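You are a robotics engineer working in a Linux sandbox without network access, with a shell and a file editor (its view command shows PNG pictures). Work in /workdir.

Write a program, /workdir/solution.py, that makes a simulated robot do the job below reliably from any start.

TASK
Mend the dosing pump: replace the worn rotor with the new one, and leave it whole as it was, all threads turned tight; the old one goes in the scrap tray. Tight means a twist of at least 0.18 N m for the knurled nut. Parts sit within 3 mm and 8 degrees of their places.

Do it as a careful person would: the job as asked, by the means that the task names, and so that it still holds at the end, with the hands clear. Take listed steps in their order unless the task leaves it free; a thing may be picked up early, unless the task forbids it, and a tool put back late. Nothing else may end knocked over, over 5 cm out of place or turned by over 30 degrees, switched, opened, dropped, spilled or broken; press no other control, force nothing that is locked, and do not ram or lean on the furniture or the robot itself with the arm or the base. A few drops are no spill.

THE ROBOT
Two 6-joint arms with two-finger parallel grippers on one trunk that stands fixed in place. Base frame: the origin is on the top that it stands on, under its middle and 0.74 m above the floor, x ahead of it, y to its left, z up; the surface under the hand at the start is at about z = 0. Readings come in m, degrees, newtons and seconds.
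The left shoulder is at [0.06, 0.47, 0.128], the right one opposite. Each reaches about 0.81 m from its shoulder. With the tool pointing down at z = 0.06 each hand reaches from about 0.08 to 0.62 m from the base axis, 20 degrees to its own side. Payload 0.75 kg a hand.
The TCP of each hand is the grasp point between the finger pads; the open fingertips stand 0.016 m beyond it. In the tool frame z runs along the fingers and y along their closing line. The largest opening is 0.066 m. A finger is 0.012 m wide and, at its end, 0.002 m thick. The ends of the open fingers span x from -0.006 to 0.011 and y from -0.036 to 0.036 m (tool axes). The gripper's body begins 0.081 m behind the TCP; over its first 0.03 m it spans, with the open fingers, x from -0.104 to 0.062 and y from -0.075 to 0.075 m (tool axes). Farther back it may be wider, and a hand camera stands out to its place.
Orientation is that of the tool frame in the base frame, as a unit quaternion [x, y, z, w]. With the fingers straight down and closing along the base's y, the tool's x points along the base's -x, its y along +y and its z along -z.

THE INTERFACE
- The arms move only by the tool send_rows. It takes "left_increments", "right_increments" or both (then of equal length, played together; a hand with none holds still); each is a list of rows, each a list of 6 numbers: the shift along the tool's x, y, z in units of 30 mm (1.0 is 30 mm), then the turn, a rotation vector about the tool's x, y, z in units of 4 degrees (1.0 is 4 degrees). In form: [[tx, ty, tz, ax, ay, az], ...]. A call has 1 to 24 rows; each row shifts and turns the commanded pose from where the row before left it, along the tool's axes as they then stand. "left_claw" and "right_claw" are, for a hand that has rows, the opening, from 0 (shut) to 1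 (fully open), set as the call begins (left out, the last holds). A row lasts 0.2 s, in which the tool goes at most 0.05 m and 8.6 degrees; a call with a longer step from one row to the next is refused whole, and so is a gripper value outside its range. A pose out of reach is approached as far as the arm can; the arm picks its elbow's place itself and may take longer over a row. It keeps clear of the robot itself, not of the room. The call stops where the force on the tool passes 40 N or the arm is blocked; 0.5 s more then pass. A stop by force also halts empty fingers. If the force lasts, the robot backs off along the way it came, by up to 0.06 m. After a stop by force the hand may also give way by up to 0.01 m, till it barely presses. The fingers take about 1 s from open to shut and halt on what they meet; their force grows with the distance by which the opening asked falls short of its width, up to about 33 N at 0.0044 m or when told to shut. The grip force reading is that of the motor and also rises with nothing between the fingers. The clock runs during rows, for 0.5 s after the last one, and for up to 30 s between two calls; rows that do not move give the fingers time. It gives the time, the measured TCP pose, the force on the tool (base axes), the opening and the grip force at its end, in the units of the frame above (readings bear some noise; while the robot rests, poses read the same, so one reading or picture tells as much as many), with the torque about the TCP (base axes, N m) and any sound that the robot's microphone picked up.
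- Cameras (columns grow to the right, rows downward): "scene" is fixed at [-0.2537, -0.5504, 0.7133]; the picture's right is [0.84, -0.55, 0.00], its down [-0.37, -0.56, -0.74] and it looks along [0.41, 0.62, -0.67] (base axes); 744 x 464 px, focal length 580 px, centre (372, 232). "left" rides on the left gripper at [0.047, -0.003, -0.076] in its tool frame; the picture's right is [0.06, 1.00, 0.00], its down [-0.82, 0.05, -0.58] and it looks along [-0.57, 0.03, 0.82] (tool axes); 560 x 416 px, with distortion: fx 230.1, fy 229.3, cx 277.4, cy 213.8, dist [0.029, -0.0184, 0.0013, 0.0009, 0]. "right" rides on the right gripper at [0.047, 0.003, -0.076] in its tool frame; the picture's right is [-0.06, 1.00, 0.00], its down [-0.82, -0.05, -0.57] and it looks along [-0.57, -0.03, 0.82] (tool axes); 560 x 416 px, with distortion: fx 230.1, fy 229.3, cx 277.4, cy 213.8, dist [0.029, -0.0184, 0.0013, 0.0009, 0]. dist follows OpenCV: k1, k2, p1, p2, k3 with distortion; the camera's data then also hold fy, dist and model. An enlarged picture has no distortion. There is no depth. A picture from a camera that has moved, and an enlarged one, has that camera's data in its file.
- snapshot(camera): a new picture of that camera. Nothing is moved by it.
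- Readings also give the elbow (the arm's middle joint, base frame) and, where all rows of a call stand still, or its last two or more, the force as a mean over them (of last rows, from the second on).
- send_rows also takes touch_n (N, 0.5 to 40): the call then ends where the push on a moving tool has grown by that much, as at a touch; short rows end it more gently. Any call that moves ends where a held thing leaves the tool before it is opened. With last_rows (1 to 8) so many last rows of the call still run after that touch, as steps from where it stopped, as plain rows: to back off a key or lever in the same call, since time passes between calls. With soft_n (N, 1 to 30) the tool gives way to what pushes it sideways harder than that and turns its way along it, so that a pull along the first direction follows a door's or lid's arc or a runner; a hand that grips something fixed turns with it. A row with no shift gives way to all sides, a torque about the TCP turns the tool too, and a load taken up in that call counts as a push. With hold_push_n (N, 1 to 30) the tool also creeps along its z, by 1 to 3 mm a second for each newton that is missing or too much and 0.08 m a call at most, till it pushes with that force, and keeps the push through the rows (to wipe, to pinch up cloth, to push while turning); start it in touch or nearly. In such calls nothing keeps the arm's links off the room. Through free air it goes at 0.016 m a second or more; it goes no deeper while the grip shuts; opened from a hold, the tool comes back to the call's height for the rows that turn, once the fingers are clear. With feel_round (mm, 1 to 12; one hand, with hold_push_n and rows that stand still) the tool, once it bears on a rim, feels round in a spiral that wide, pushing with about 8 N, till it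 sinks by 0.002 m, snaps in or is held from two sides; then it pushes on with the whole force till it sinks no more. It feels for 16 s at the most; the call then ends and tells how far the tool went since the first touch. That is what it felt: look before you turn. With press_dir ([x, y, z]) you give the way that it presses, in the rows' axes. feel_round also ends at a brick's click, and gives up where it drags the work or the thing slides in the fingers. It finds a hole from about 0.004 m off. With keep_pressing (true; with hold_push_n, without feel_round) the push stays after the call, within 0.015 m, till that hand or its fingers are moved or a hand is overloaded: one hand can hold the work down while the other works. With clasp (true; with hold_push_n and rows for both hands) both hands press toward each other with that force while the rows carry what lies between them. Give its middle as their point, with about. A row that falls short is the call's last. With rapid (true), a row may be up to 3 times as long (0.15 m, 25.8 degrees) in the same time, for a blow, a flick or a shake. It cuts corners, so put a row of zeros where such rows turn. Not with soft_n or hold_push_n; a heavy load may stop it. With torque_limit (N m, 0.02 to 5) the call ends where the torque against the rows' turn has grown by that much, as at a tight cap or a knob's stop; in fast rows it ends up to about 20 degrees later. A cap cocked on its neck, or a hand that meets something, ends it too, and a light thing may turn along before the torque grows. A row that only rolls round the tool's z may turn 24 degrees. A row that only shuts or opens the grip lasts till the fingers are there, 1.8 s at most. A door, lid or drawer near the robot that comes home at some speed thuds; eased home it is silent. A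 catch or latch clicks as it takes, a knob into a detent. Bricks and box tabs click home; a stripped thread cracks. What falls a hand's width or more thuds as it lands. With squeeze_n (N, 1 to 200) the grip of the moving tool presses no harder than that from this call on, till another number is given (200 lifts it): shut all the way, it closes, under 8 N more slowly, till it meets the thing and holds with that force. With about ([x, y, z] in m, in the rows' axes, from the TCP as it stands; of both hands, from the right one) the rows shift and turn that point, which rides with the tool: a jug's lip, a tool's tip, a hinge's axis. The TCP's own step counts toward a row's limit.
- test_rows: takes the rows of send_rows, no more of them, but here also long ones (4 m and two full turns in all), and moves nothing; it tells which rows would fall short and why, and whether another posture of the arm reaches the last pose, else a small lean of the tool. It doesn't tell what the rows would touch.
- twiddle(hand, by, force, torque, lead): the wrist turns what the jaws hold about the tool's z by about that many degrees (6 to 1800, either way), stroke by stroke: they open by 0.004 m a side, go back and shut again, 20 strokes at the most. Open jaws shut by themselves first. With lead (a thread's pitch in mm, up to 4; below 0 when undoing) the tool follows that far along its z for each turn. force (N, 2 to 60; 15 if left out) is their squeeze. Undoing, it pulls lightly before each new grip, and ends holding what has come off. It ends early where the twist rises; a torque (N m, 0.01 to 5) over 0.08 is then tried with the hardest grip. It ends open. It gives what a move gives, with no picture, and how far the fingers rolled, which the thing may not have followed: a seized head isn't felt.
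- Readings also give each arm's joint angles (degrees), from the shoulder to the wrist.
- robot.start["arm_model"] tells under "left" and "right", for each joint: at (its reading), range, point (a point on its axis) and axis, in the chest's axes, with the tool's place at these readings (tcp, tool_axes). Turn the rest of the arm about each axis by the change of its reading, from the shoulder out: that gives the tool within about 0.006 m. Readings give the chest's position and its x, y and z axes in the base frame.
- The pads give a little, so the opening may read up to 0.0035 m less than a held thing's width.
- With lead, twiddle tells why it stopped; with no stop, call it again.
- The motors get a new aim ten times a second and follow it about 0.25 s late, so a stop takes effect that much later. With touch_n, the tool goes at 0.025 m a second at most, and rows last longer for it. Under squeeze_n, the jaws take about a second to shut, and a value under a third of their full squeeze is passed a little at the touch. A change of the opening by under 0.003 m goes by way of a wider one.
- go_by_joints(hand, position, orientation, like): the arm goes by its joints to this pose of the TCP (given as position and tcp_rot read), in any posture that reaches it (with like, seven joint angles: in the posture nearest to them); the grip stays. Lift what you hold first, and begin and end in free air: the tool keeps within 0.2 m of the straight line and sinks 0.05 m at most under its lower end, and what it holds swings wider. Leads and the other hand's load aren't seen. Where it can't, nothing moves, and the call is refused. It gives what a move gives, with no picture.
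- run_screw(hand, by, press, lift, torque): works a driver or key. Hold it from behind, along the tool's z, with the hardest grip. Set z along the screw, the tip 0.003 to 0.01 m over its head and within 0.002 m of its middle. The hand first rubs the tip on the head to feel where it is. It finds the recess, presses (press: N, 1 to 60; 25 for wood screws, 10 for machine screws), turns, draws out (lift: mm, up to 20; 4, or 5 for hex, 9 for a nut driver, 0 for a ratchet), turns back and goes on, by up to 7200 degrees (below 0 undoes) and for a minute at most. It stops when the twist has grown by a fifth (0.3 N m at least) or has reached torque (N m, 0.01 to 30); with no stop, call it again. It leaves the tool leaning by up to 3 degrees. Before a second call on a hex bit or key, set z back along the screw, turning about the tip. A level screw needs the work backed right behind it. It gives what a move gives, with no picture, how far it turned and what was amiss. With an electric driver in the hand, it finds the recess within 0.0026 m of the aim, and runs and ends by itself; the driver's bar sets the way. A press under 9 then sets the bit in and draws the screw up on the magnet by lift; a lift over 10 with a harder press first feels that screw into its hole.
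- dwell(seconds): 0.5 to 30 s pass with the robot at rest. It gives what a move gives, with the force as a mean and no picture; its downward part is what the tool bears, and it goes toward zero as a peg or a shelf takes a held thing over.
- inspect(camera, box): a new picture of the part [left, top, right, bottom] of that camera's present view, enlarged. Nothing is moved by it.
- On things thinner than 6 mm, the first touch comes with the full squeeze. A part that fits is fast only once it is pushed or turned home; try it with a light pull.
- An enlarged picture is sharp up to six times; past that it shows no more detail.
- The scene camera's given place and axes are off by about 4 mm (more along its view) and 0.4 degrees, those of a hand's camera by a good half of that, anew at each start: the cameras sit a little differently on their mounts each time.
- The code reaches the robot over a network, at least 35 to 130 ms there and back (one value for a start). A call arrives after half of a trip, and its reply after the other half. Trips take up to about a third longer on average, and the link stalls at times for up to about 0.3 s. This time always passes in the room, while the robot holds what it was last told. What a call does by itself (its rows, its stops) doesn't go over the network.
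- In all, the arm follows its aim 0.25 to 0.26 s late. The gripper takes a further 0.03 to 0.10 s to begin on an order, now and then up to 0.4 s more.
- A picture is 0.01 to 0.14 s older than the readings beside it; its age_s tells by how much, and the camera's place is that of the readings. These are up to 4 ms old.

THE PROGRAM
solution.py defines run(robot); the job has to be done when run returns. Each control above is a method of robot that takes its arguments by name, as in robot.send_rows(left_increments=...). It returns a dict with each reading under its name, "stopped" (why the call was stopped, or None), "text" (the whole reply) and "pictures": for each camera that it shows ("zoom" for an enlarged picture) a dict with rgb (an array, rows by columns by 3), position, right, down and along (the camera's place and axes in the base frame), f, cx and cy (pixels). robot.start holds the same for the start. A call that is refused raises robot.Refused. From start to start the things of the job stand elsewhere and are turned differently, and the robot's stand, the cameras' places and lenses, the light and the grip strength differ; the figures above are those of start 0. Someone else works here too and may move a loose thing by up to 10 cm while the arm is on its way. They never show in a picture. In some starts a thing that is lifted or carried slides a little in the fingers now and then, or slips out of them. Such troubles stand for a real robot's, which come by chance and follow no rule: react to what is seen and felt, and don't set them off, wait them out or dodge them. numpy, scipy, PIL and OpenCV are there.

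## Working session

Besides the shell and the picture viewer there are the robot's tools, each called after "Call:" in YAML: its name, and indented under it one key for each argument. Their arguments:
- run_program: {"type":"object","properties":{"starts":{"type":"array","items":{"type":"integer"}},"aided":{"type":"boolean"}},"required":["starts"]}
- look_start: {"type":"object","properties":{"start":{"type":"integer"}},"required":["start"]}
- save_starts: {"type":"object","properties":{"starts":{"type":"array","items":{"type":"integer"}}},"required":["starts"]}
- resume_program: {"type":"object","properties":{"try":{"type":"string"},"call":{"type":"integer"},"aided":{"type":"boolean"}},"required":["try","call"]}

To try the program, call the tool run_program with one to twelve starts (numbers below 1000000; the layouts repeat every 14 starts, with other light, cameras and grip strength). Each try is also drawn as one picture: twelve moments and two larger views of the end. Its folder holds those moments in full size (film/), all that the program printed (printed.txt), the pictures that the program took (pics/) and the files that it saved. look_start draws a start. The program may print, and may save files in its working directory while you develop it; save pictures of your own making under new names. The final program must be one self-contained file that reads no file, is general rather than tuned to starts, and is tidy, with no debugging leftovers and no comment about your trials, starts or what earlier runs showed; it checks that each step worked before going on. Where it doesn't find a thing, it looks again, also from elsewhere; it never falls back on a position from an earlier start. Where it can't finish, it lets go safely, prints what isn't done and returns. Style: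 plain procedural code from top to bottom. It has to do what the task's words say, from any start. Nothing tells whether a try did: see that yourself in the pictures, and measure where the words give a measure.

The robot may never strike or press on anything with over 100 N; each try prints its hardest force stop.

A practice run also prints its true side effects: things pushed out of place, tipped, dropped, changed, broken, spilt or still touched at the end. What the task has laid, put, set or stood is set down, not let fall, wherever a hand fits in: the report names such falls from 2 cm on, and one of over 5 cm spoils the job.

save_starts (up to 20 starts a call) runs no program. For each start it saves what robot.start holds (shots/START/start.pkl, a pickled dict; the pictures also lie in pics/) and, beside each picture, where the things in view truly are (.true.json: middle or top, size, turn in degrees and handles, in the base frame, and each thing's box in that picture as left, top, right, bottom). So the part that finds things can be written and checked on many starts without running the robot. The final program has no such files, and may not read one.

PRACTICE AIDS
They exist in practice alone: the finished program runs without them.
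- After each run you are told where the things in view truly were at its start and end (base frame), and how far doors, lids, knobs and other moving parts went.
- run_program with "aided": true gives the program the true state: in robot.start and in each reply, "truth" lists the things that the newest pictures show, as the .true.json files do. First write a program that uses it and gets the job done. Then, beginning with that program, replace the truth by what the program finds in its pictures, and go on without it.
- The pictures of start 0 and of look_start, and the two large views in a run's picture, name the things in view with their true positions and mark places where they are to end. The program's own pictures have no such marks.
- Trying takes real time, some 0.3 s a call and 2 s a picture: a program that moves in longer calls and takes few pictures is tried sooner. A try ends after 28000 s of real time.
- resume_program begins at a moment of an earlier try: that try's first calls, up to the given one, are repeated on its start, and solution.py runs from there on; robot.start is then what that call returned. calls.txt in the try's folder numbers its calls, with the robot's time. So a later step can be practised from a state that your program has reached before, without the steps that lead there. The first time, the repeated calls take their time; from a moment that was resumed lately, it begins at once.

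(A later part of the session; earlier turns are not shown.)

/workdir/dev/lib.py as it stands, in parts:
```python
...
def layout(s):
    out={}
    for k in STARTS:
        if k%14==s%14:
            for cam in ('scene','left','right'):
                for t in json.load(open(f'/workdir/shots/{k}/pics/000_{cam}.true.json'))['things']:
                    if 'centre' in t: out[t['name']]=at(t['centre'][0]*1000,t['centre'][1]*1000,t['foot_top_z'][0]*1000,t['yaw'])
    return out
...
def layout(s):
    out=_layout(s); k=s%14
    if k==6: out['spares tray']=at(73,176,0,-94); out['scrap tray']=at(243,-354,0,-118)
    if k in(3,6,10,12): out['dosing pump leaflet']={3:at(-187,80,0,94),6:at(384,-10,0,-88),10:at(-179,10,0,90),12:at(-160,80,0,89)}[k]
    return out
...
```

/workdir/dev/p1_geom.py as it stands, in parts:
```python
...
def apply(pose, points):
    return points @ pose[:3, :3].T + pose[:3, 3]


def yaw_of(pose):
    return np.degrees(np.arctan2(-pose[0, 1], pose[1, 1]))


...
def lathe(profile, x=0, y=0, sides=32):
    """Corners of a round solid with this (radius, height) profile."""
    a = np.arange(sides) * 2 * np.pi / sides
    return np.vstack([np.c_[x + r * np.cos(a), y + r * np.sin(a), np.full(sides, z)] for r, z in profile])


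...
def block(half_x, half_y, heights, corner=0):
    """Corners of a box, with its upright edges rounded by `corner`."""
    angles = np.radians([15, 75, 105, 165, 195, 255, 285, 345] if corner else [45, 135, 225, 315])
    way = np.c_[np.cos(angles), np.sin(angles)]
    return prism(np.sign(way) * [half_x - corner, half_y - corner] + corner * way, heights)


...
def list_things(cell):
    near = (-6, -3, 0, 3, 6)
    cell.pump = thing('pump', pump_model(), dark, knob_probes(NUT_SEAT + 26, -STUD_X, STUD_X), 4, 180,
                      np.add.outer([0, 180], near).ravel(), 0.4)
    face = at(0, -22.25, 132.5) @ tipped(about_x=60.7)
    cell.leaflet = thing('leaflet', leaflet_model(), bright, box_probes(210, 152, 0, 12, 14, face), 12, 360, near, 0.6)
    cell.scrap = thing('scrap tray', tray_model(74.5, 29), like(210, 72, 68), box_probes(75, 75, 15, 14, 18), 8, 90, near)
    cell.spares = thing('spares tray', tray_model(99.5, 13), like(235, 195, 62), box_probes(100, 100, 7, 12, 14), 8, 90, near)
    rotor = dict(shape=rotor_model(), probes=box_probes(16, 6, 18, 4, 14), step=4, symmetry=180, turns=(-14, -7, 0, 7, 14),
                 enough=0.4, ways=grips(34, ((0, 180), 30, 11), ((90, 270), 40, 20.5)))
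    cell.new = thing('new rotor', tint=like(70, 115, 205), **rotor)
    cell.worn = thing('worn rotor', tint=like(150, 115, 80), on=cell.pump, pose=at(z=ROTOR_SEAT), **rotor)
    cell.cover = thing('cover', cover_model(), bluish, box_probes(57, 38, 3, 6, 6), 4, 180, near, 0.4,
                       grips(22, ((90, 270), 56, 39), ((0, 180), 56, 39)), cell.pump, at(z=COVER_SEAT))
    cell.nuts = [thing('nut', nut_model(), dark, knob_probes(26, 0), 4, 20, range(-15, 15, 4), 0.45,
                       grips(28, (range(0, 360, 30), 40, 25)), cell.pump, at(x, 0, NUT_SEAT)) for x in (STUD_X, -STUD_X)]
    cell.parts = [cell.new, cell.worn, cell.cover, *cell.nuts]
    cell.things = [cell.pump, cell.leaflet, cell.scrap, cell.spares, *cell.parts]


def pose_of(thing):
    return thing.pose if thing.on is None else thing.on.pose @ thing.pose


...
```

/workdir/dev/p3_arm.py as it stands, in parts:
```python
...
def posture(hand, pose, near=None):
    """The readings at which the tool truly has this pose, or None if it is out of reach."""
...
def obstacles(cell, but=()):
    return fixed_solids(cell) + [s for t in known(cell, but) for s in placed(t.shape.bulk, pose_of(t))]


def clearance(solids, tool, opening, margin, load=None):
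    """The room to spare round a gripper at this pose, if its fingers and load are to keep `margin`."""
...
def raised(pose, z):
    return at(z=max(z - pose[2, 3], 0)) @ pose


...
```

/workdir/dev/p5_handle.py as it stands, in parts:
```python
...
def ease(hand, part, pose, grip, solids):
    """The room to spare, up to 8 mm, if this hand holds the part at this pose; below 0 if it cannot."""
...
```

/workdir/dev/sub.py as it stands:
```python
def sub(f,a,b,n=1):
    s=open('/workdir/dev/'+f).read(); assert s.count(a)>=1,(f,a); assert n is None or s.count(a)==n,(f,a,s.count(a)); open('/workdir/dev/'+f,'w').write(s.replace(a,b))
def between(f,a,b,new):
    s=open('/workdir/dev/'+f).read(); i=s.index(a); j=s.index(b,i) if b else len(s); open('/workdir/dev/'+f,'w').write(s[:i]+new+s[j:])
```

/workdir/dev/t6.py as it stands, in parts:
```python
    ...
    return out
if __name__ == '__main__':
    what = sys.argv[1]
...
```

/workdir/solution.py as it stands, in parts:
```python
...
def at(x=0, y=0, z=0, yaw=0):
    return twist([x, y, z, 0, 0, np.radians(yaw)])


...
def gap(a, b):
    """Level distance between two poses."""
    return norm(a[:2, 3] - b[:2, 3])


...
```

```bash
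cd /workdir/dev; cat p5_handle.py
```

```text
# ---------------------------------------------------------------- planning

def ease(hand, part, pose, grip, solids):
    """The room to spare, up to 8 mm, if this hand holds the part at this pose; below 0 if it cannot."""
    tool = pose @ grip.pose
    if gap(tool, hand.foot) > 560:
        return -np.inf
    q = posture(hand, tool)
    if q is None or abs(np.degrees(q[5])) > WRIST_RANGE or posture(hand, raised(tool, max(tool[2, 3] + 50, 150)), q) is None:
        return -np.inf
    return min(clearance(solids, tool, grip.open, 1), 8)


def ways_to_hold(cell, part):
    """The hands and grips that can take the part where it is, or the one that holds it, the best first."""
    for hand in cell.hands:
        if hand.part is part:
            return [(hand, Record(**{**vars(hand.grip), 'pose': inv(part.pose)}))]
    pose, solids = pose_of(part), obstacles(cell, [part])
    ways = [(ease(hand, part, pose, grip, solids), hand, grip) for hand in cell.hands for grip in part.grips]
    ways.sort(key=lambda way: -way[0] + 3 * way[2].rank + gap(way[1].foot, pose) / 50
              + abs((yaw_of(pose @ way[2].pose) + 180) % 360 - 180) / 90)
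    return [(hand, grip) for spare, hand, grip in ways if spare > 0]


def plan(cell, part, goals, then=lambda goal: True):
    """The first goal to which one hand can bring the part, with that hand and its grip; or None."""
    ways, solids = ways_to_hold(cell, part), obstacles(cell, [part])
    for goal in goals:
        for hand, grip in ways:
            if ease(hand, part, goal, grip, solids) > 0 and then(goal):
                return hand, grip, goal
    return None


def free_spots(cell, part, near):
    """Poses with room for the part, in the spares tray or on the bench between the known things, the nearest first."""
    ground = [cell.pump, cell.leaflet, cell.scrap, cell.spares]
    feet = [corners_of(t)[corners_of(t)[:, 2] < 5] for t in ground if t.pose is not None]
    bench = ConvexHull(np.vstack([*feet, [[0, 0, 0]], *[hand.foot[None, :3, 3] for hand in cell.hands]])[:, :2]).equations
    solids = obstacles(cell, [part]) + planes_of([corners_of(cell.scrap)])
    loose = [s for t in known(cell, [part]) if t.grips and t.on is None for s in placed(t.shape.bulk, t.pose)] or TRUNK
    low, high = part.shape.corners.min(0), part.shape.corners.max(0)
    base = filled([*low[:2], 2], [*high[:2], 2], 10)
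    yaws = [yaw_of(t.pose) + turn for t in (cell.pump, cell.spares) if t.pose is not None for turn in (0, 90, 180, 270)]
    spots = near[:3, 3] * [1, 1, 0] + grid(340, 12)
    spots = spots[(room(solids, spots + [0, 0, 2]) > 15) & ((spots[:, :2] @ bench[:, :2].T + bench[:, 2]).max(1) < -20)]
    for spot in spots[np.argsort(norm(spots - near[:3, 3], axis=1))]:
        for yaw in yaws:
            points = apply(at(*spot, yaw), base)
            if (points[:, :2] @ bench[:, :2].T + bench[:, 2]).max() < -12 and room(loose, points + [0, 0, 8]).min() > 28 \
                    and room(solids, points).min() > 14:
                yield at(*spot[:2], floor_at(cell, at(*spot)), yaw)


# ---------------------------------------------------------------- handling

def measure_at_pump(hand, nudged=0.05):
    if not measure_hand(hand, nudged):
        hand.cell.pump.lost = True
        raise Trouble('the pump is not where it was')


def check_grasp(hand):
    """See how the part lies in the fingers."""
    pose = sight(hand, hand.part, 3, spread(1.5, 1.5, 3, 3))
    if pose is None:
        raise Trouble(f'the {hand.part.name} does not show between the fingers')
    set_pose(hand.part, pose, hand)


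def see_standing(hand, part, reach):
    """See where a part stands on the bench or in a tray."""
    pose = sight(hand, part, reach, spread(reach / 3, 1, 0.5, reach / 2))
    if pose is None:
        part.lost = True
        raise Trouble(f'the {part.name} is not where it was')
    part.pose = levelled(pose)


def take(hand, part, grip):
    cell, fitted = hand.cell, part.on is hand.cell.pump
    calibrate(hand)
    set_claw(hand, grip.open)
    yaw = yaw_of(pose_of(part) @ grip.pose)
    for height, reach in ((55, 14), (22, 4), (0, 3)):
        goal = at(z=height) @ pose_of(part) @ grip.pose
        if part.symmetry < 90:
            goal = at(*goal[:3, 3], yaw) @ DOWN
        if height > 50:
            travel(hand, goal)
        elif move(hand, goal, step=6):
            raise Trouble(f'the hand met something on its way to the {part.name}')
        else:
            settle(hand, goal, 1.2 if height else 0.8)
        if fitted:
            measure_at_pump(hand, 0.5)
        else:
            if height > 50:
                measure_hand(hand)
            see_standing(hand, part, reach)
    set_claw(hand, 0, LIGHT_SQUEEZE if fitted and part.symmetry < 90 else FULL_SQUEEZE)
    if abs(hand.opening - grip.width) > 4:
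        raise Trouble(f'the fingers did not get hold of the {part.name}')
    hand.part, hand.grip = part, grip
    set_pose(part, pose_of(part), hand)
    if move(hand, at(z=28) @ hand.pose, step=3.5):
        raise Trouble(f'the {part.name} does not come away')
    set_claw(hand, 0)
    check_grasp(hand)


def release(hand, on=None):
    part = let_go(hand, on)
    set_claw(hand, hand.grip.open - 4)
    return part


def put_down(hand, goal):
    """Lower the held part till it stands, and let go of it."""
    part = hand.part
    travel(hand, at(z=25) @ goal @ inv(part.pose))
    measure_hand(hand)
    check_grasp(hand)
    settle(hand, at(z=9) @ goal @ inv(part.pose), 1.5, 3)
    for _ in range(3):
        move(hand, at(z=-5) @ goal @ inv(part.pose), step=1, touch_n=8)
        if pose_of(part)[2, 3] - goal[2, 3] < 2:
            break
    if pose_of(part)[2, 3] - goal[2, 3] > 5:
        raise Trouble(f'the {part.name} met something as it was set down')
    release(hand)
    part.pose = levelled(part.pose, goal[2, 3])
    move(hand, at(z=40) @ hand.pose, step=6)
    see_standing(hand, part, 4)


def insert(hand, seat, top):
    """Bring the held part down over a shaft or studs of this height, to its seat on the pump."""
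    part, pump = hand.part, hand.cell.pump

    def goal(z):
        return pump.pose @ levelled(seat, z) @ inv(part.pose)

    def height():
        return pose_of(part)[2, 3]

    travel(hand, goal(top + 25))
    measure_at_pump(hand, 0.5)
    for _ in range(5):
        move(hand, goal(top + 8), step=6)
        measure_at_pump(hand, 0.5)
        check_grasp(hand)
        if part.symmetry < 90:
            seat = at(*seat[:3, 3], yaw_of(inv(pump.pose) @ pose_of(part)))
        settle(hand, goal(top + 2.5), 0.7)
        move(hand, goal(top - 3.5), step=1.5)
        for _ in range(6):
            if height() < top - 2.2:
                break
            move(hand, goal(height() - 0.5))
        else:
            continue
        for _ in range(3):
            move(hand, goal(seat[2, 3] - 0.5), step=1.5)
            if height() < seat[2, 3] + 1:
                break
        check_grasp(hand)
        if height() < seat[2, 3] + 2.5:
            release(hand, pump)
            part.pose = seat
            move(hand, at(z=25) @ hand.pose, step=6)
            return check_seated(hand, part)
    raise Trouble(f'the {part.name} does not go into its place')


def check_seated(hand, part):
    measure_at_pump(hand, 1.5)
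    pose = sight(hand, part, 3, spread(1, 1.5, 2, 3))
    if pose is None or norm(pose[:3, 3] - pose_of(part)[:3, 3]) > 2.5 or tilt_of(pose) > 5:
        raise Trouble(f'the {part.name} does not sit in its place')


def bring(cell, part, goals):
    """Take the part for the first of these goals that can be reached, and give the hand and that goal.

    If no hand reaches both places, one sets the part down between them for the other.
    """
    way = plan(cell, part, goals)
    if way is None:
        goals, solids = list(goals), obstacles(cell, [part])

        def leads_on(spot):
            return any(ease(hand, part, spot, grip, solids) > 0 and ease(hand, part, goal, grip, solids) > 0
                       for hand in cell.hands for grip in part.grips for goal in goals[:4])

        way = plan(cell, part, free_spots(cell, part, at(cell.pump.pose[0, 3])), leads_on)
        if way is None:
            raise Trouble(f'no hand can take the {part.name} to its place')
        hand, grip, spot = way
        if hand.part is None:
            take(hand, part, grip)
        put_down(hand, spot)
        return bring(cell, part, goals)
    hand, grip, goal = way
    if hand.part is None:
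        take(hand, part, grip)
    return hand, goal


# ---------------------------------------------------------------- turning the nuts

STROKE_OPENING = 36


def on_nut(hand, nut, yaw, above=0):
    return at(*(pose_of(nut) @ nut.grips[0].pose)[:3, 3] + [0, 0, above], yaw) @ DOWN


def go_to_nut(cell, nut, sense):
    """Put a hand round a nut. Gives it with the wrist angles at which its strokes begin and end."""
    hand = nearest_hand(cell, pose_of(nut))
    calibrate(hand)
    middle, solids = bearing(hand, pose_of(nut)), obstacles(cell, [part for part in cell.parts if part.on is cell.pump])
    runs = [[]]
    for angle in range(-WRIST_RANGE + 5, WRIST_RANGE, 10):
        if clearance(solids, on_nut(hand, nut, middle - angle), STROKE_OPENING, 1) > 8:
            runs[-1].append(angle)
        else:
            runs.append([])
    run = max(runs, key=len)
    if len(run) < 6:
        raise Trouble('there is no room to turn a nut')
    first, last = (run[0], run[-1])[::sense]
    set_claw(hand, STROKE_OPENING + 4)
    if gap(hand.pose, pose_of(nut)) < 10:
        roll(hand, first - wrist_angle(hand))
    else:
        travel(hand, on_nut(hand, nut, middle - first, 40))
    measure_at_pump(hand, 0.5)
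    settle(hand, on_nut(hand, nut, yaw_of(hand.pose), 22), 1.2)
    if move(hand, on_nut(hand, nut, yaw_of(hand.pose)), step=5):
        raise Trouble('the hand met something on its way to a nut')
    return hand, first, last


def centre_on(hand, nut, angle):
    """With the fingers open, turn the wrist to this angle and set the tool on the nut's axis."""
    if abs(angle - wrist_angle(hand)) > 10:
        roll(hand, angle - wrist_angle(hand), STROKE_OPENING)
    measure_at_pump(hand, 1)
    settle(hand, on_nut(hand, nut, yaw_of(hand.pose)))


def stroke(hand, nut, degrees, squeeze=None):
    """Turn the nut, after gripping it if a squeeze is given, and keep count of its height."""
    turned = roll(hand, degrees, None if squeeze is None else 0, squeeze)
    if abs(hand.opening - nut.grips[0].width) > 4:
        raise Trouble('the fingers lost hold of a nut')
    nut.pose = at(nut.pose[0, 3], 0, np.clip(nut.pose[2, 3] - turned / 360 * PITCH, NUT_SEAT, NUT_FREE))
    return abs(turned) / 360


def see_height(hand, nut):
    pose = sight(hand, nut, 3, spread(0.4, 2, 0.5, 3))
    if pose is None:
        raise Trouble('a nut does not show on its stud')
    nut.pose = at(nut.pose[0, 3], 0, np.clip(pose[2, 3], NUT_SEAT, NUT_FREE))
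    return pose[2, 3]


def unscrew(cell, nut):
    hand, first, last = go_to_nut(cell, nut, -1)
    for _ in range(3):
        turns = (NUT_FREE - nut.pose[2, 3]) / PITCH + 0.6
        while turns > 0:
            centre_on(hand, nut, first)
            turns -= max(stroke(hand, nut, last - wrist_angle(hand), FULL_SQUEEZE if nut.pose[2, 3] < NUT_SEAT + 0.3 else 10), 0.1)
        centre_on(hand, nut, (first + last) / 2)
        if see_height(hand, nut) > NUT_FREE - 1.2:
            nut.pose = levelled(nut.pose, NUT_FREE)
            return
    raise Trouble('a nut does not come up')


def tighten(cell, nut):
    """Spin the nut down in long strokes, then turn on in short steps till the wrist feels it tight."""
    hand, first, last = go_to_nut(cell, nut, 1)
    idle = []
    while nut.pose[2, 3] > NUT_SEAT + 0.8:
        centre_on(hand, nut, first)
        stroke(hand, nut, min(last - wrist_angle(hand), (nut.pose[2, 3] - NUT_SEAT - 0.7) / PITCH * 360), LIGHT_SQUEEZE)
        idle.append(hand.twist)
    idle, turns = np.clip(np.median(idle or [0.05]), -0.05, 0.15), 0
    while turns < 3.5:
        centre_on(hand, nut, first)
        turns += stroke(hand, nut, 10, FULL_SQUEEZE)
        while wrist_angle(hand) < last - 20 and hand.twist - idle < 0.3:
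            turns += max(stroke(hand, nut, 26 if hand.twist - idle < 0.08 else 8), 0.01)
        if hand.twist - idle >= 0.3:
            set_claw(hand, STROKE_OPENING)
            move(hand, at(z=25) @ hand.pose, step=6)
            nut.pose = levelled(nut.pose, NUT_SEAT)
            return check_seated(hand, nut)
    raise Trouble('a nut does not get tight')
```

```bash
cd /workdir/dev; cat dbg.py lib.py mock.py sub.py kv.py
```

```text
# ---------------------------------------------------------------- DEV ONLY
import pickle, time, os, sys, traceback
np.set_printoptions(precision=2, suppress=True, linewidth=170)
D = Record(calls=0, n=0, reply=None, t0=time.time(), base=0)
class Spy:
    def __init__(s, robot): s.r = robot; s.start = robot.start; s.Refused = robot.Refused; D.reply = robot.start
    def __getattr__(s, name):
        def f(**k):
            r = getattr(s.r, name)(**k); D.calls += 1; D.reply = r
            if r.get('stopped') or name == 'twiddle' or 'feel_round' in k or 'hold_push_n' in k:
                extra = [l[:230].replace('the force on the tool changed by as much as was asked; the commanded pose now lies on the row\'s line, as far along as the tool got', 'TOUCH') for l in r['text'].split('\n') if not l.startswith(('left_', 'right_', 'chest', 'clock', 'left joints', 'right joints', 'stops so far'))]
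                print(f'  #{D.calls} {name}', {a: b for a, b in k.items() if 'incr' not in a}, extra)
            return r
        return f
def say(*a): print(f'#{D.calls} t={D.reply.get("clock", 0)}', *a, flush=True)
def truth(name, r=None):
    return [t for t in (r or D.reply).get('truth', []) if t['name'] == name and 'centre' in t]
def fmt(T): return f'[{T[0,3]:.1f} {T[1,3]:.1f} {T[2,3]:.1f} yaw {yaw_of(T):.1f} tilt {min(tilt_of(T),180-tilt_of(T)):.1f}]'
def overlay(pic, shapes, pose, tag):
    im = (255 * (pic.rgb / 255) ** 0.8).astype(np.uint8).copy()
    view = Record(**{**vars(pic), 'hiders': pic.hiders + [p for s, o in shapes for p in placed(s, pose @ o)]})
    for s, o in shapes:
        for u in pixels(pic, outline(view, s, pose @ o, 5)[0]).round().astype(int): im[u[1], u[0]] = (255, 0, 0); im[u[1], u[0]+1] = (255, 0, 0)
    cv2.putText(im, tag, (4, 14), 0, 0.5, (0, 255, 0), 1)
    D.n += 1; cv2.imwrite(f'o{D.calls:04d}_{D.n:03d}.jpg', im[..., ::-1], [1, 92])
def keep(pic, tag, **more):
    pickle.dump(dict(rgb=pic.rgb.astype(np.uint8), pose=pic.pose, f=pic.f, cx=pic.centre[0] + .5, cy=pic.centre[1] + .5, hiders=pic.hiders, truth=D.reply.get('truth'), **more), open(f'k{D.calls:04d}_{tag}.pkl', 'wb'))
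def checkpoint(cell, tag):
    robot = cell.robot; cell.robot = None
    names = {id(v): k for k, v in globals().items() if isinstance(v, Record) and k.isupper()}
    class P(pickle.Pickler):
        def persistent_id(s, o): return names.get(id(o))
    P(open(f'ck_{tag}.pkl', 'wb')).dump((cell, D.calls)); cell.robot = robot; say('checkpoint', tag)
def restore(robot, path):
    class U(pickle.Unpickler):
        def persistent_load(s, k): return globals()[k]
    cell, D.calls = U(open(path, 'rb')).load(); cell.robot = robot
    for hand in cell.hands: note(hand, robot.start)
    return cell
_search = search
def search(pic, shapes, guesses, reach, doubt, keep=3):
    f = _search(pic, shapes, guesses, reach, doubt, keep); overlay(pic, shapes, f.pose, f'{f.score:.2f}'); D.found = f
    return f
import glob,json,pickle,time
for f in sorted(glob.glob('/workdir/dev/p[0-9]_*.py')): exec(compile(open(f).read(),f,'exec'))
np.set_printoptions(precision=2, suppress=True, linewidth=170)
STARTS=list(range(28))+[29,31,34,38,40,45]
def shot(s): return pickle.load(open(f'/workdir/shots/{s}/start.pkl','rb'))
def layout(s):
    out={}
    for k in STARTS:
        if k%14==s%14:
            for cam in ('scene','left','right'):
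                for t in json.load(open(f'/workdir/shots/{k}/pics/000_{cam}.true.json'))['things']:
                    if 'centre' in t: out[t['name']]=at(t['centre'][0]*1000,t['centre'][1]*1000,t['foot_top_z'][0]*1000,t['yaw'])
    return out
def draw(im,pic,shape,pose,col=(255,0,0),k=1):
    for a,b in pixels(pic,apply(pose,shape.ends)): cv2.line(im,tuple(((a+.5)*k).round().astype(int).tolist()),tuple(((b+.5)*k).round().astype(int).tolist()),col,1)
def fmt(T): return f'[{T[0,3]:.1f} {T[1,3]:.1f} {T[2,3]:.1f} yaw {yaw_of(T):.1f} tilt {min(tilt_of(T),180-tilt_of(T)):.1f}]'
_layout=layout
def layout(s):
    out=_layout(s); k=s%14
    if k==6: out['spares tray']=at(73,176,0,-94); out['scrap tray']=at(243,-354,0,-118)
    if k in(3,6,10,12): out['dosing pump leaflet']={3:at(-187,80,0,94),6:at(384,-10,0,-88),10:at(-179,10,0,90),12:at(-160,80,0,89)}[k]
    return out
PARKED=[3,6,8,9,10,15,23,26]
def parked(s,cam):
    d=pickle.load(open(f'/workdir/runs/022_start{s}/parked.pkl','rb')); p=d[cam]; pic=prepared(p,camera_pose(p))
    if cam!='scene': pic.hiders=placed(model(hiders=finger_corners(66,75,3)),d[cam+'_tool'])
    return pic
exec(open('lib.py').read())
import sys,traceback
class Mock:
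    Refused=Exception
    def __init__(s,n):
        s.start=shot(n); s.r=dict(s.start); s.clock=0; s.calls=0; s.cell=None; s.slow=0; s.worst=(99,'')
    def send_rows(s,**k):
        name=[n for n in('left','right') if n+'_increments' in k][0]; hand=[h for h in s.cell.hands if h.name==name][0]
        rows=k[name+'_increments']; assert 1<=len(rows)<=24,len(rows)
        T=forward(hand,hand.q)[0]; q=hand.q
        for r in rows:
            r=np.array(r)*np.r_[[30]*3,[np.radians(4)]*3]
            assert norm(r[:3])<50 and (np.degrees(norm(r[3:]))<8.6 or norm(r[:5])==0 and np.degrees(abs(r[5]))<=24),r
            T=T@twist(r); q=solve(hand,T,q); assert q is not None
            c=room(fixed_solids(s.cell)+placed(s.cell.leaflet.shape.bulk,s.L['dosing pump leaflet']),apply(T,np.vstack(GRIPPER_BODY))).min()
            if c<s.worst[0]: s.worst=(round(c),fmt(T))
        s.clock+=.2*len(rows)+.6; s.calls+=1
        a=np.zeros(7); a[JOINTS]=np.degrees(q)
        s.r.update({name+'_position':T[:3,3]/1000,name+'_tcp_rot':Rotation.from_matrix(T[:3,:3]).as_quat(),name+'_joint angles':a,'stopped':None})
        if name+'_claw' in k:
            o=k[name+'_claw']*66
            if o==0:
                p=min(known(s.cell)[4:],key=lambda p:norm((pose_of(p)@p.grips[0].pose)[:3,3]-T[:3,3])+(99 if p is s.cell.worn and s.cell.cover.on is s.cell.pump else 0))
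                g=min(p.grips,key=lambda g:norm(untwist(inv(pose_of(p)@g.pose)@T)[3:])); o=g.width
            s.r[name+'_opening']=o/1000
        nut=min(s.cell.nuts,key=lambda n:gap(pose_of(n),T)) if s.cell.pump.pose is not None else None
        s.r[name+'_moment']=[0,0,0.5 if nut is not None and nut.on is s.cell.pump and nut.pose[2,3]<88.01 else 0.05]
        return dict(s.r)
def drive(hand,path,**o):
    for f in range(0,len(path),24): send(hand,rows_between(hand,[hand.q]+path[f:f+24]),**o); hand.aim=hand.q
    return False
_lt=list_things
def list_things(cell): cell.robot.cell=cell; _lt(cell)
def find(cell,t,*a):
    t.pose=cell.robot.L[{'pump':'dosing pump','leaflet':'dosing pump leaflet'}.get(t.name,t.name)]; return True
def measure_hand(hand,n=0): hand.measured_at=hand.q; return True
def measure_mount(h): return True
def sight(hand,part,*a): return pose_of(part)
_bring=bring
def bring(cell,part,goals):
    t=time.time(); hand,goal=_bring(cell,part,goals)
    LOG.append(f"{part.name.split()[0]}:{hand.name[0]}r{hand.grip.rank}y{yaw_of(hand.pose):.0f}>({goal[0,3]:.0f},{goal[1,3]:.0f},{goal[2,3]:.0f})y{yaw_of(goal@inv(part.pose)):.0f}"+(f' T{time.time()-t:.0f}' if time.time()-t>6 else '')); return hand,goal
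_put=put_down
def put_down(hand,goal):
    if sys._getframe(1).f_code.co_name=='bring': LOG.append(f'RELAY {hand.name[0]} {fmt(goal)}')
    _put(hand,goal); hand.cell.things  and None
_g=go_to_nut
def go_to_nut(*a):
    r=_g(*a)
    if a[2]<0: LOG.append(f'span{r[1]},{r[2]}')
    return r
_rel=release
def release(hand,on=None):
    p=_rel(hand,on); return p
for n in eval(sys.argv[1]):
    R=Mock(n); R.L=layout(n); LOG=[]; t=time.time()
    try: run(R)
    except Exception as e: LOG.append(traceback.format_exc()[-500:] if not isinstance(e,Trouble) else 'TROUBLE '+str(e))
    print(n,f'{R.clock:.0f}s {R.calls}c real{time.time()-t:.0f} worst{R.worst}',' '.join(LOG),flush=True)
def sub(f,a,b,n=1):
    s=open('/workdir/dev/'+f).read(); assert s.count(a)>=1,(f,a); assert n is None or s.count(a)==n,(f,a,s.count(a)); open('/workdir/dev/'+f,'w').write(s.replace(a,b))
def between(f,a,b,new):
    s=open('/workdir/dev/'+f).read(); i=s.index(a); j=s.index(b,i) if b else len(s); open('/workdir/dev/'+f,'w').write(s[:i]+new+s[j:])
import sys, pickle, numpy as np
from PIL import Image
out, cols, sc = sys.argv[1], int(sys.argv[2]), float(sys.argv[3])
ims = [Image.fromarray((255 * (pickle.load(open(f, 'rb'))['rgb'] / 255) ** 0.75).astype(np.uint8)) for f in sys.argv[4:]]
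ims = [i.resize((int(i.width * sc), int(i.height * sc)), Image.LANCZOS) for i in ims]
w = max(i.width for i in ims); h = max(i.height for i in ims)
W = Image.new('RGB', (w * cols, h * ((len(ims) + cols - 1) // cols)))
for k, im in enumerate(ims): W.paste(im, ((k % cols) * w, (k // cols) * h))
W.save(out)
```

```bash
cd /workdir/dev; export OMP_NUM_THREADS=1; python3 - <<'E'
from sub import *
between('p5_handle.py','def ease(','def free_spots','''def ease(hand, part, pose, grip):
    """The room to spare, up to 10 mm, if this hand holds the part at this pose; below 0 if it cannot."""
    cell, tool = hand.cell, pose @ grip.pose
    if gap(tool, hand.foot) > 560:
        return -np.inf
    q = posture(hand, tool)
    if q is None or abs(np.degrees(q[5])) > WRIST_RANGE or posture(hand, raised(tool, max(tool[2, 3] + 50, 150)), q) is None:
        return -np.inf
    beneath = [cell.pump] if pose[2, 3] > 2 * TRAY_FLOOR else []
    return min(clearance(obstacles(cell, [part, *beneath]), tool, grip.open, 1), 10)


def ways_to_hold(cell, part):
    """The hands and grips that can take the part where it is, or the one that holds it, the best first."""
    for hand in cell.hands:
        if hand.part is part:
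            return [(hand, Record(**{**vars(hand.grip), 'pose': inv(part.pose)}))]
    pose = pose_of(part)
    ways = [(ease(hand, part, pose, grip), hand, grip) for hand in cell.hands for grip in part.grips]
    ways.sort(key=lambda way: -way[0] + 5 * way[2].rank + gap(way[1].foot, pose) / 50
              + abs((yaw_of(pose @ way[2].pose) + 180) % 360 - 180) / 90)
    return [(hand, grip) for spare, hand, grip in ways if spare > 0]


def plan(cell, part, goals, spare=0, then=lambda goal: True):
    """The first goal to which one hand can bring the part, with that hand and its grip; or None."""
    ways = ways_to_hold(cell, part)
    for goal in goals:
        for hand, grip in ways:
            if ease(hand, part, goal, grip) > spare and then(goal):
                return hand, grip, goal
    return None


''')
sub('p5_handle.py','goals, solids = list(goals), obstacles(cell, [part])','goals = list(goals)')
sub('p5_handle.py','ease(hand, part, spot, grip, solids) > 0 and ease(hand, part, goal, grip, solids) > 0','ease(hand, part, spot, grip) > 0 and ease(hand, part, goal, grip) > 0')
sub('p5_handle.py','at(cell.pump.pose[0, 3])), leads_on)','at(cell.pump.pose[0, 3])), 0, leads_on)')
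E
(python3 mock.py [0,1,2,3,4,5,6] > o1.txt &  python3 mock.py [7,8,9,10,11,12,13] > o2.txt; wait); cat o1.txt o2.txt
```

```text
0 615s 258c real37 worst(17, '[294.1 174.0 17.0 yaw 89.0 tilt 0.0]') span140,-140 nut:rr0y119>(114,-111,0)y119 span140,-140 nut:lr0y-61>(152,113,0)y-61 cover:lr0y-1>(294,174,0)y89 worn:rr0y89>(110,-239,4)y67 new:lr0y-15>(133,1,66)y-91 cover:lr0y89>(133,1,84)y-1 nut:rr0y29>(132,-45,94)y29 nut:lr0y29>(134,47,94)y29
1 619s 269c real48 worst(25, '[118.2 -6.0 30.0 yaw -86.0 tilt 0.0]') span140,-140 nut:lr0y-86>(169,-0,0)y-86 span140,-140 nut:lr0y-116>(103,235,0)y-97 T9 cover:lr0y-176>(249,344,4)y-67 RELAY l [118.2 -6.0 0.0 yaw -86.0 tilt 0.0] worn:rr0y94>(147,-176,4)y76 worn:rr0y94>(147,-176,4)y76 T6 new:lr0y-84>(160,123,66)y-86 cover:lr0y-67>(160,123,84)y-176 nut:lr0y-86>(163,77,94)y-86 nut:lr0y-97>(157,169,94)y-116
2 250s 87c real30 worst(32, '[331.5 -131.2 247.6 yaw 0.4 tilt 0.8]') span140,-140 nut:rr0y-57>(199,-110,0)y-57 span140,-140 nut:lr0y63>(170,125,0)y63 T9 TROUBLE no hand can take the cover to its place
3 632s 259c real48 worst(21, '[48.7 110.5 17.0 yaw -14.0 tilt 0.0]') span140,-140 nut:lr0y46>(179,143,0)y74 span140,-140 nut:rr0y136>(109,-89,0)y-134 T6 cover:lr1y-104>(49,110,0)y-14 worn:lr0y-104>(81,266,4)y-80 new:rr0y77>(162,21,66)y76 cover:lr1y-14>(162,21,84)y-104 nut:lr0y74>(173,66,94)y46 nut:rr0y-134>(151,-24,94)y136
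4 614s 257c real35 worst(53, '[337.7 106.9 246.4 yaw -0.3 tilt 0.8]') span140,-140 nut:rr0y119>(146,-117,0)y119 span140,-140 nut:lr0y-61>(184,107,0)y-61 cover:lr0y179>(159,263,4)y-91 worn:rr0y89>(154,-222,4)y91 new:lr1y4>(165,-5,66)y179 cover:lr0y-91>(165,-5,84)y179 nut:rr0y29>(164,-51,94)y29 nut:lr0y29>(166,41,94)y29
5 637s 261c real44 worst(20, '[254.4 174.0 17.0 yaw 87.0 tilt 0.0]') span140,-140 nut:rr0y-42>(221,-96,0)y-42 span140,-140 nut:lr0y138>(85,98,0)y138 cover:lr0y18>(254,174,0)y87 worn:rr0y108>(128,-257,4)y101 new:lr0y-155>(153,1,66)y-72 cover:lr0y87>(153,1,84)y18 nut:rr0y-42>(167,-43,94)y-42 nut:lr0y138>(139,45,94)y138
6 630s 272c real58 worst(14, '[76.2 53.7 62.0 yaw 176.0 tilt 0.0]') span140,-140 nut:rr0y-62>(134,-241,0)y-62 T9 span140,-140 nut:rr0y88>(126,7,0)y88 cover:rr0y178>(219,44,0)y178 worn:rr0y88>(243,-354,4)y62 RELAY l [76.2 53.7 0.0 yaw -4.0 tilt 0.0] new:rr0y176>(118,-117,66)y88 new:rr0y176>(118,-117,66)y88 T11 cover:rr0y178>(118,-117,84)y178 nut:rr0y-62>(116,-163,94)y-62 nut:rr0y88>(120,-71,94)y88
7 624s 259c real39 worst(13, '[68.8 74.7 139.3 yaw -170.0 tilt 0.0]') span140,-140 nut:rr0y-50>(200,-79,0)y-50 T6 span140,-140 nut:lr0y-170>(53,83,0)y-170 cover:lr0y-170>(156,217,4)y-83 worn:rr0y100>(180,-251,4)y83 new:lr0y-164>(150,32,66)y-80 cover:lr0y-83>(150,32,84)y-170 nut:rr0y-50>(158,-13,94)y-50 nut:lr0y-170>(142,77,94)y-170
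8 382s 151c real31 worst(20, '[228.6 -155.2 31.0 yaw -24.0 tilt 0.0]') span140,-140 nut:rr0y96>(103,-114,0)y96 span140,-140 nut:lr0y36>(200,90,0)y36 cover:rr0y-24>(229,-155,0)y-24 worn:rr0y66>(76,-226,4)y98 new:lr0y-67>(163,-18,66)y66 cover:rr0y-24>(163,-18,84)y-24 TROUBLE no hand can take the nut to its place
9 379s 151c real38 worst(10, '[235.4 -81.5 17.0 yaw -7.0 tilt 0.0]') span140,-140 nut:rr0y113>(110,-103,0)y113 span140,-140 nut:lr0y-67>(158,119,0)y-67 cover:rr0y-7>(235,-81,0)y-7 worn:rr0y83>(176,-238,4)y90 new:lr1y4>(134,8,66)y173 cover:rr1y83>(134,8,84)y83 TROUBLE no hand can take the nut to its place
10 649s 262c real55 worst(13, '[31.7 101.6 17.0 yaw -11.0 tilt 0.0]') span140,-140 nut:lr0y49>(124,159,0)y139 T8 span140,-140 nut:lr0y-131>(106,-75,0)y-131 T7 cover:lr1y-101>(32,102,0)y-11 worn:lr0y-101>(64,274,4)y-83 new:rr0y145>(157,36,66)y79 cover:lr1y-11>(157,36,84)y-101 nut:lr0y139>(166,81,94)y49 nut:lr0y-131>(148,-9,94)y-131
11 632s 260c real42 worst(13, '[229.7 -74.5 28.0 yaw -30.0 tilt 0.0]') span140,-140 nut:rr0y-60>(230,-75,0)y-60 span140,-140 nut:lr0y150>(76,113,0)y150 cover:lr0y30>(99,264,4)y-1 worn:rr0y120>(142,-216,4)y65 new:lr0y-132>(153,19,66)y-60 cover:lr0y-1>(153,19,84)y30 nut:rr0y-30>(176,-21,94)y-30 nut:lr0y150>(130,59,94)y150
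12 627s 259c real42 worst(13, '[29.7 102.9 23.0 yaw 151.0 tilt 0.0]') span140,-140 nut:lr0y151>(30,103,0)y151 span140,-140 nut:rr0y61>(139,-73,0)y61 cover:rr0y1>(7,-134,0)y-19 worn:lr0y-89>(120,231,4)y-90 new:rr0y137>(120,39,66)y91 cover:rr0y-19>(120,39,84)y1 nut:lr0y151>(119,85,94)y151 nut:rr0y-29>(121,-7,94)y-29
13 628s 260c real51 worst(36, '[132.9 -29.9 117.3 yaw 178.9 tilt 0.1]') span140,-140 nut:rr0y-56>(175,-96,0)y-56 T6 span140,-140 nut:lr0y64>(145,139,0)y64 T10 cover:lr0y4>(172,261,4)y4 worn:rr0y94>(163,-269,4)y88 new:lr0y-177>(130,16,66)y-86 cover:lr0y4>(130,16,84)y4 nut:rr0y-56>(133,-30,94)y-56 nut:lr0y64>(127,62,94)y64
```

```bash
cd /workdir/dev; export OMP_NUM_THREADS=1; cat > map.py <<'E'
exec(open('lib.py').read())
def mapim(L,extra=()):
    im=np.full((330,560,3),255,np.uint8); k=0.5
    def P(p): return np.c_[280-p[:,1]*k,250-p[:,0]*k].round().astype(np.int32)
    def poly(pts,col): cv2.polylines(im,[cv2.convexHull(P(pts))],True,col,1)
    c=Record(); list_things(c)
    for t in c.things[:5]:
        n={'pump':'dosing pump','leaflet':'dosing pump leaflet'}.get(t.name,t.name)
        poly(apply(L[n],t.shape.corners),{'scrap tray':(0,0,255),'spares tray':(0,180,220),'new rotor':(255,0,0)}.get(t.name,(0,0,0)))
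    poly(apply(L['dosing pump'],block(56,46,[0])),(0,0,0))
    for y in(-470,470): poly(apply(at(60,y),ARM_FOOT),(128,128,128))
    poly(lathe([(46,0)]),(128,128,128))
    for pts,col in extra: poly(pts,col)
    return im
if __name__=='__main__':
    ims=[]
    for n in range(14):
        im=mapim(layout(n)); cv2.putText(im,str(n),(5,25),0,.9,(0,0,0),2); ims.append(cv2.resize(im,None,fx=.7,fy=.7,interpolation=cv2.INTER_AREA))
    ims+= [ims[0]*0+255]*2
    cv2.imwrite('/workdir/m.png',np.vstack([np.hstack(ims[i:i+4]) for i in range(0,16,4)]))
E
python3 map.py
```

```text
(no output)
```

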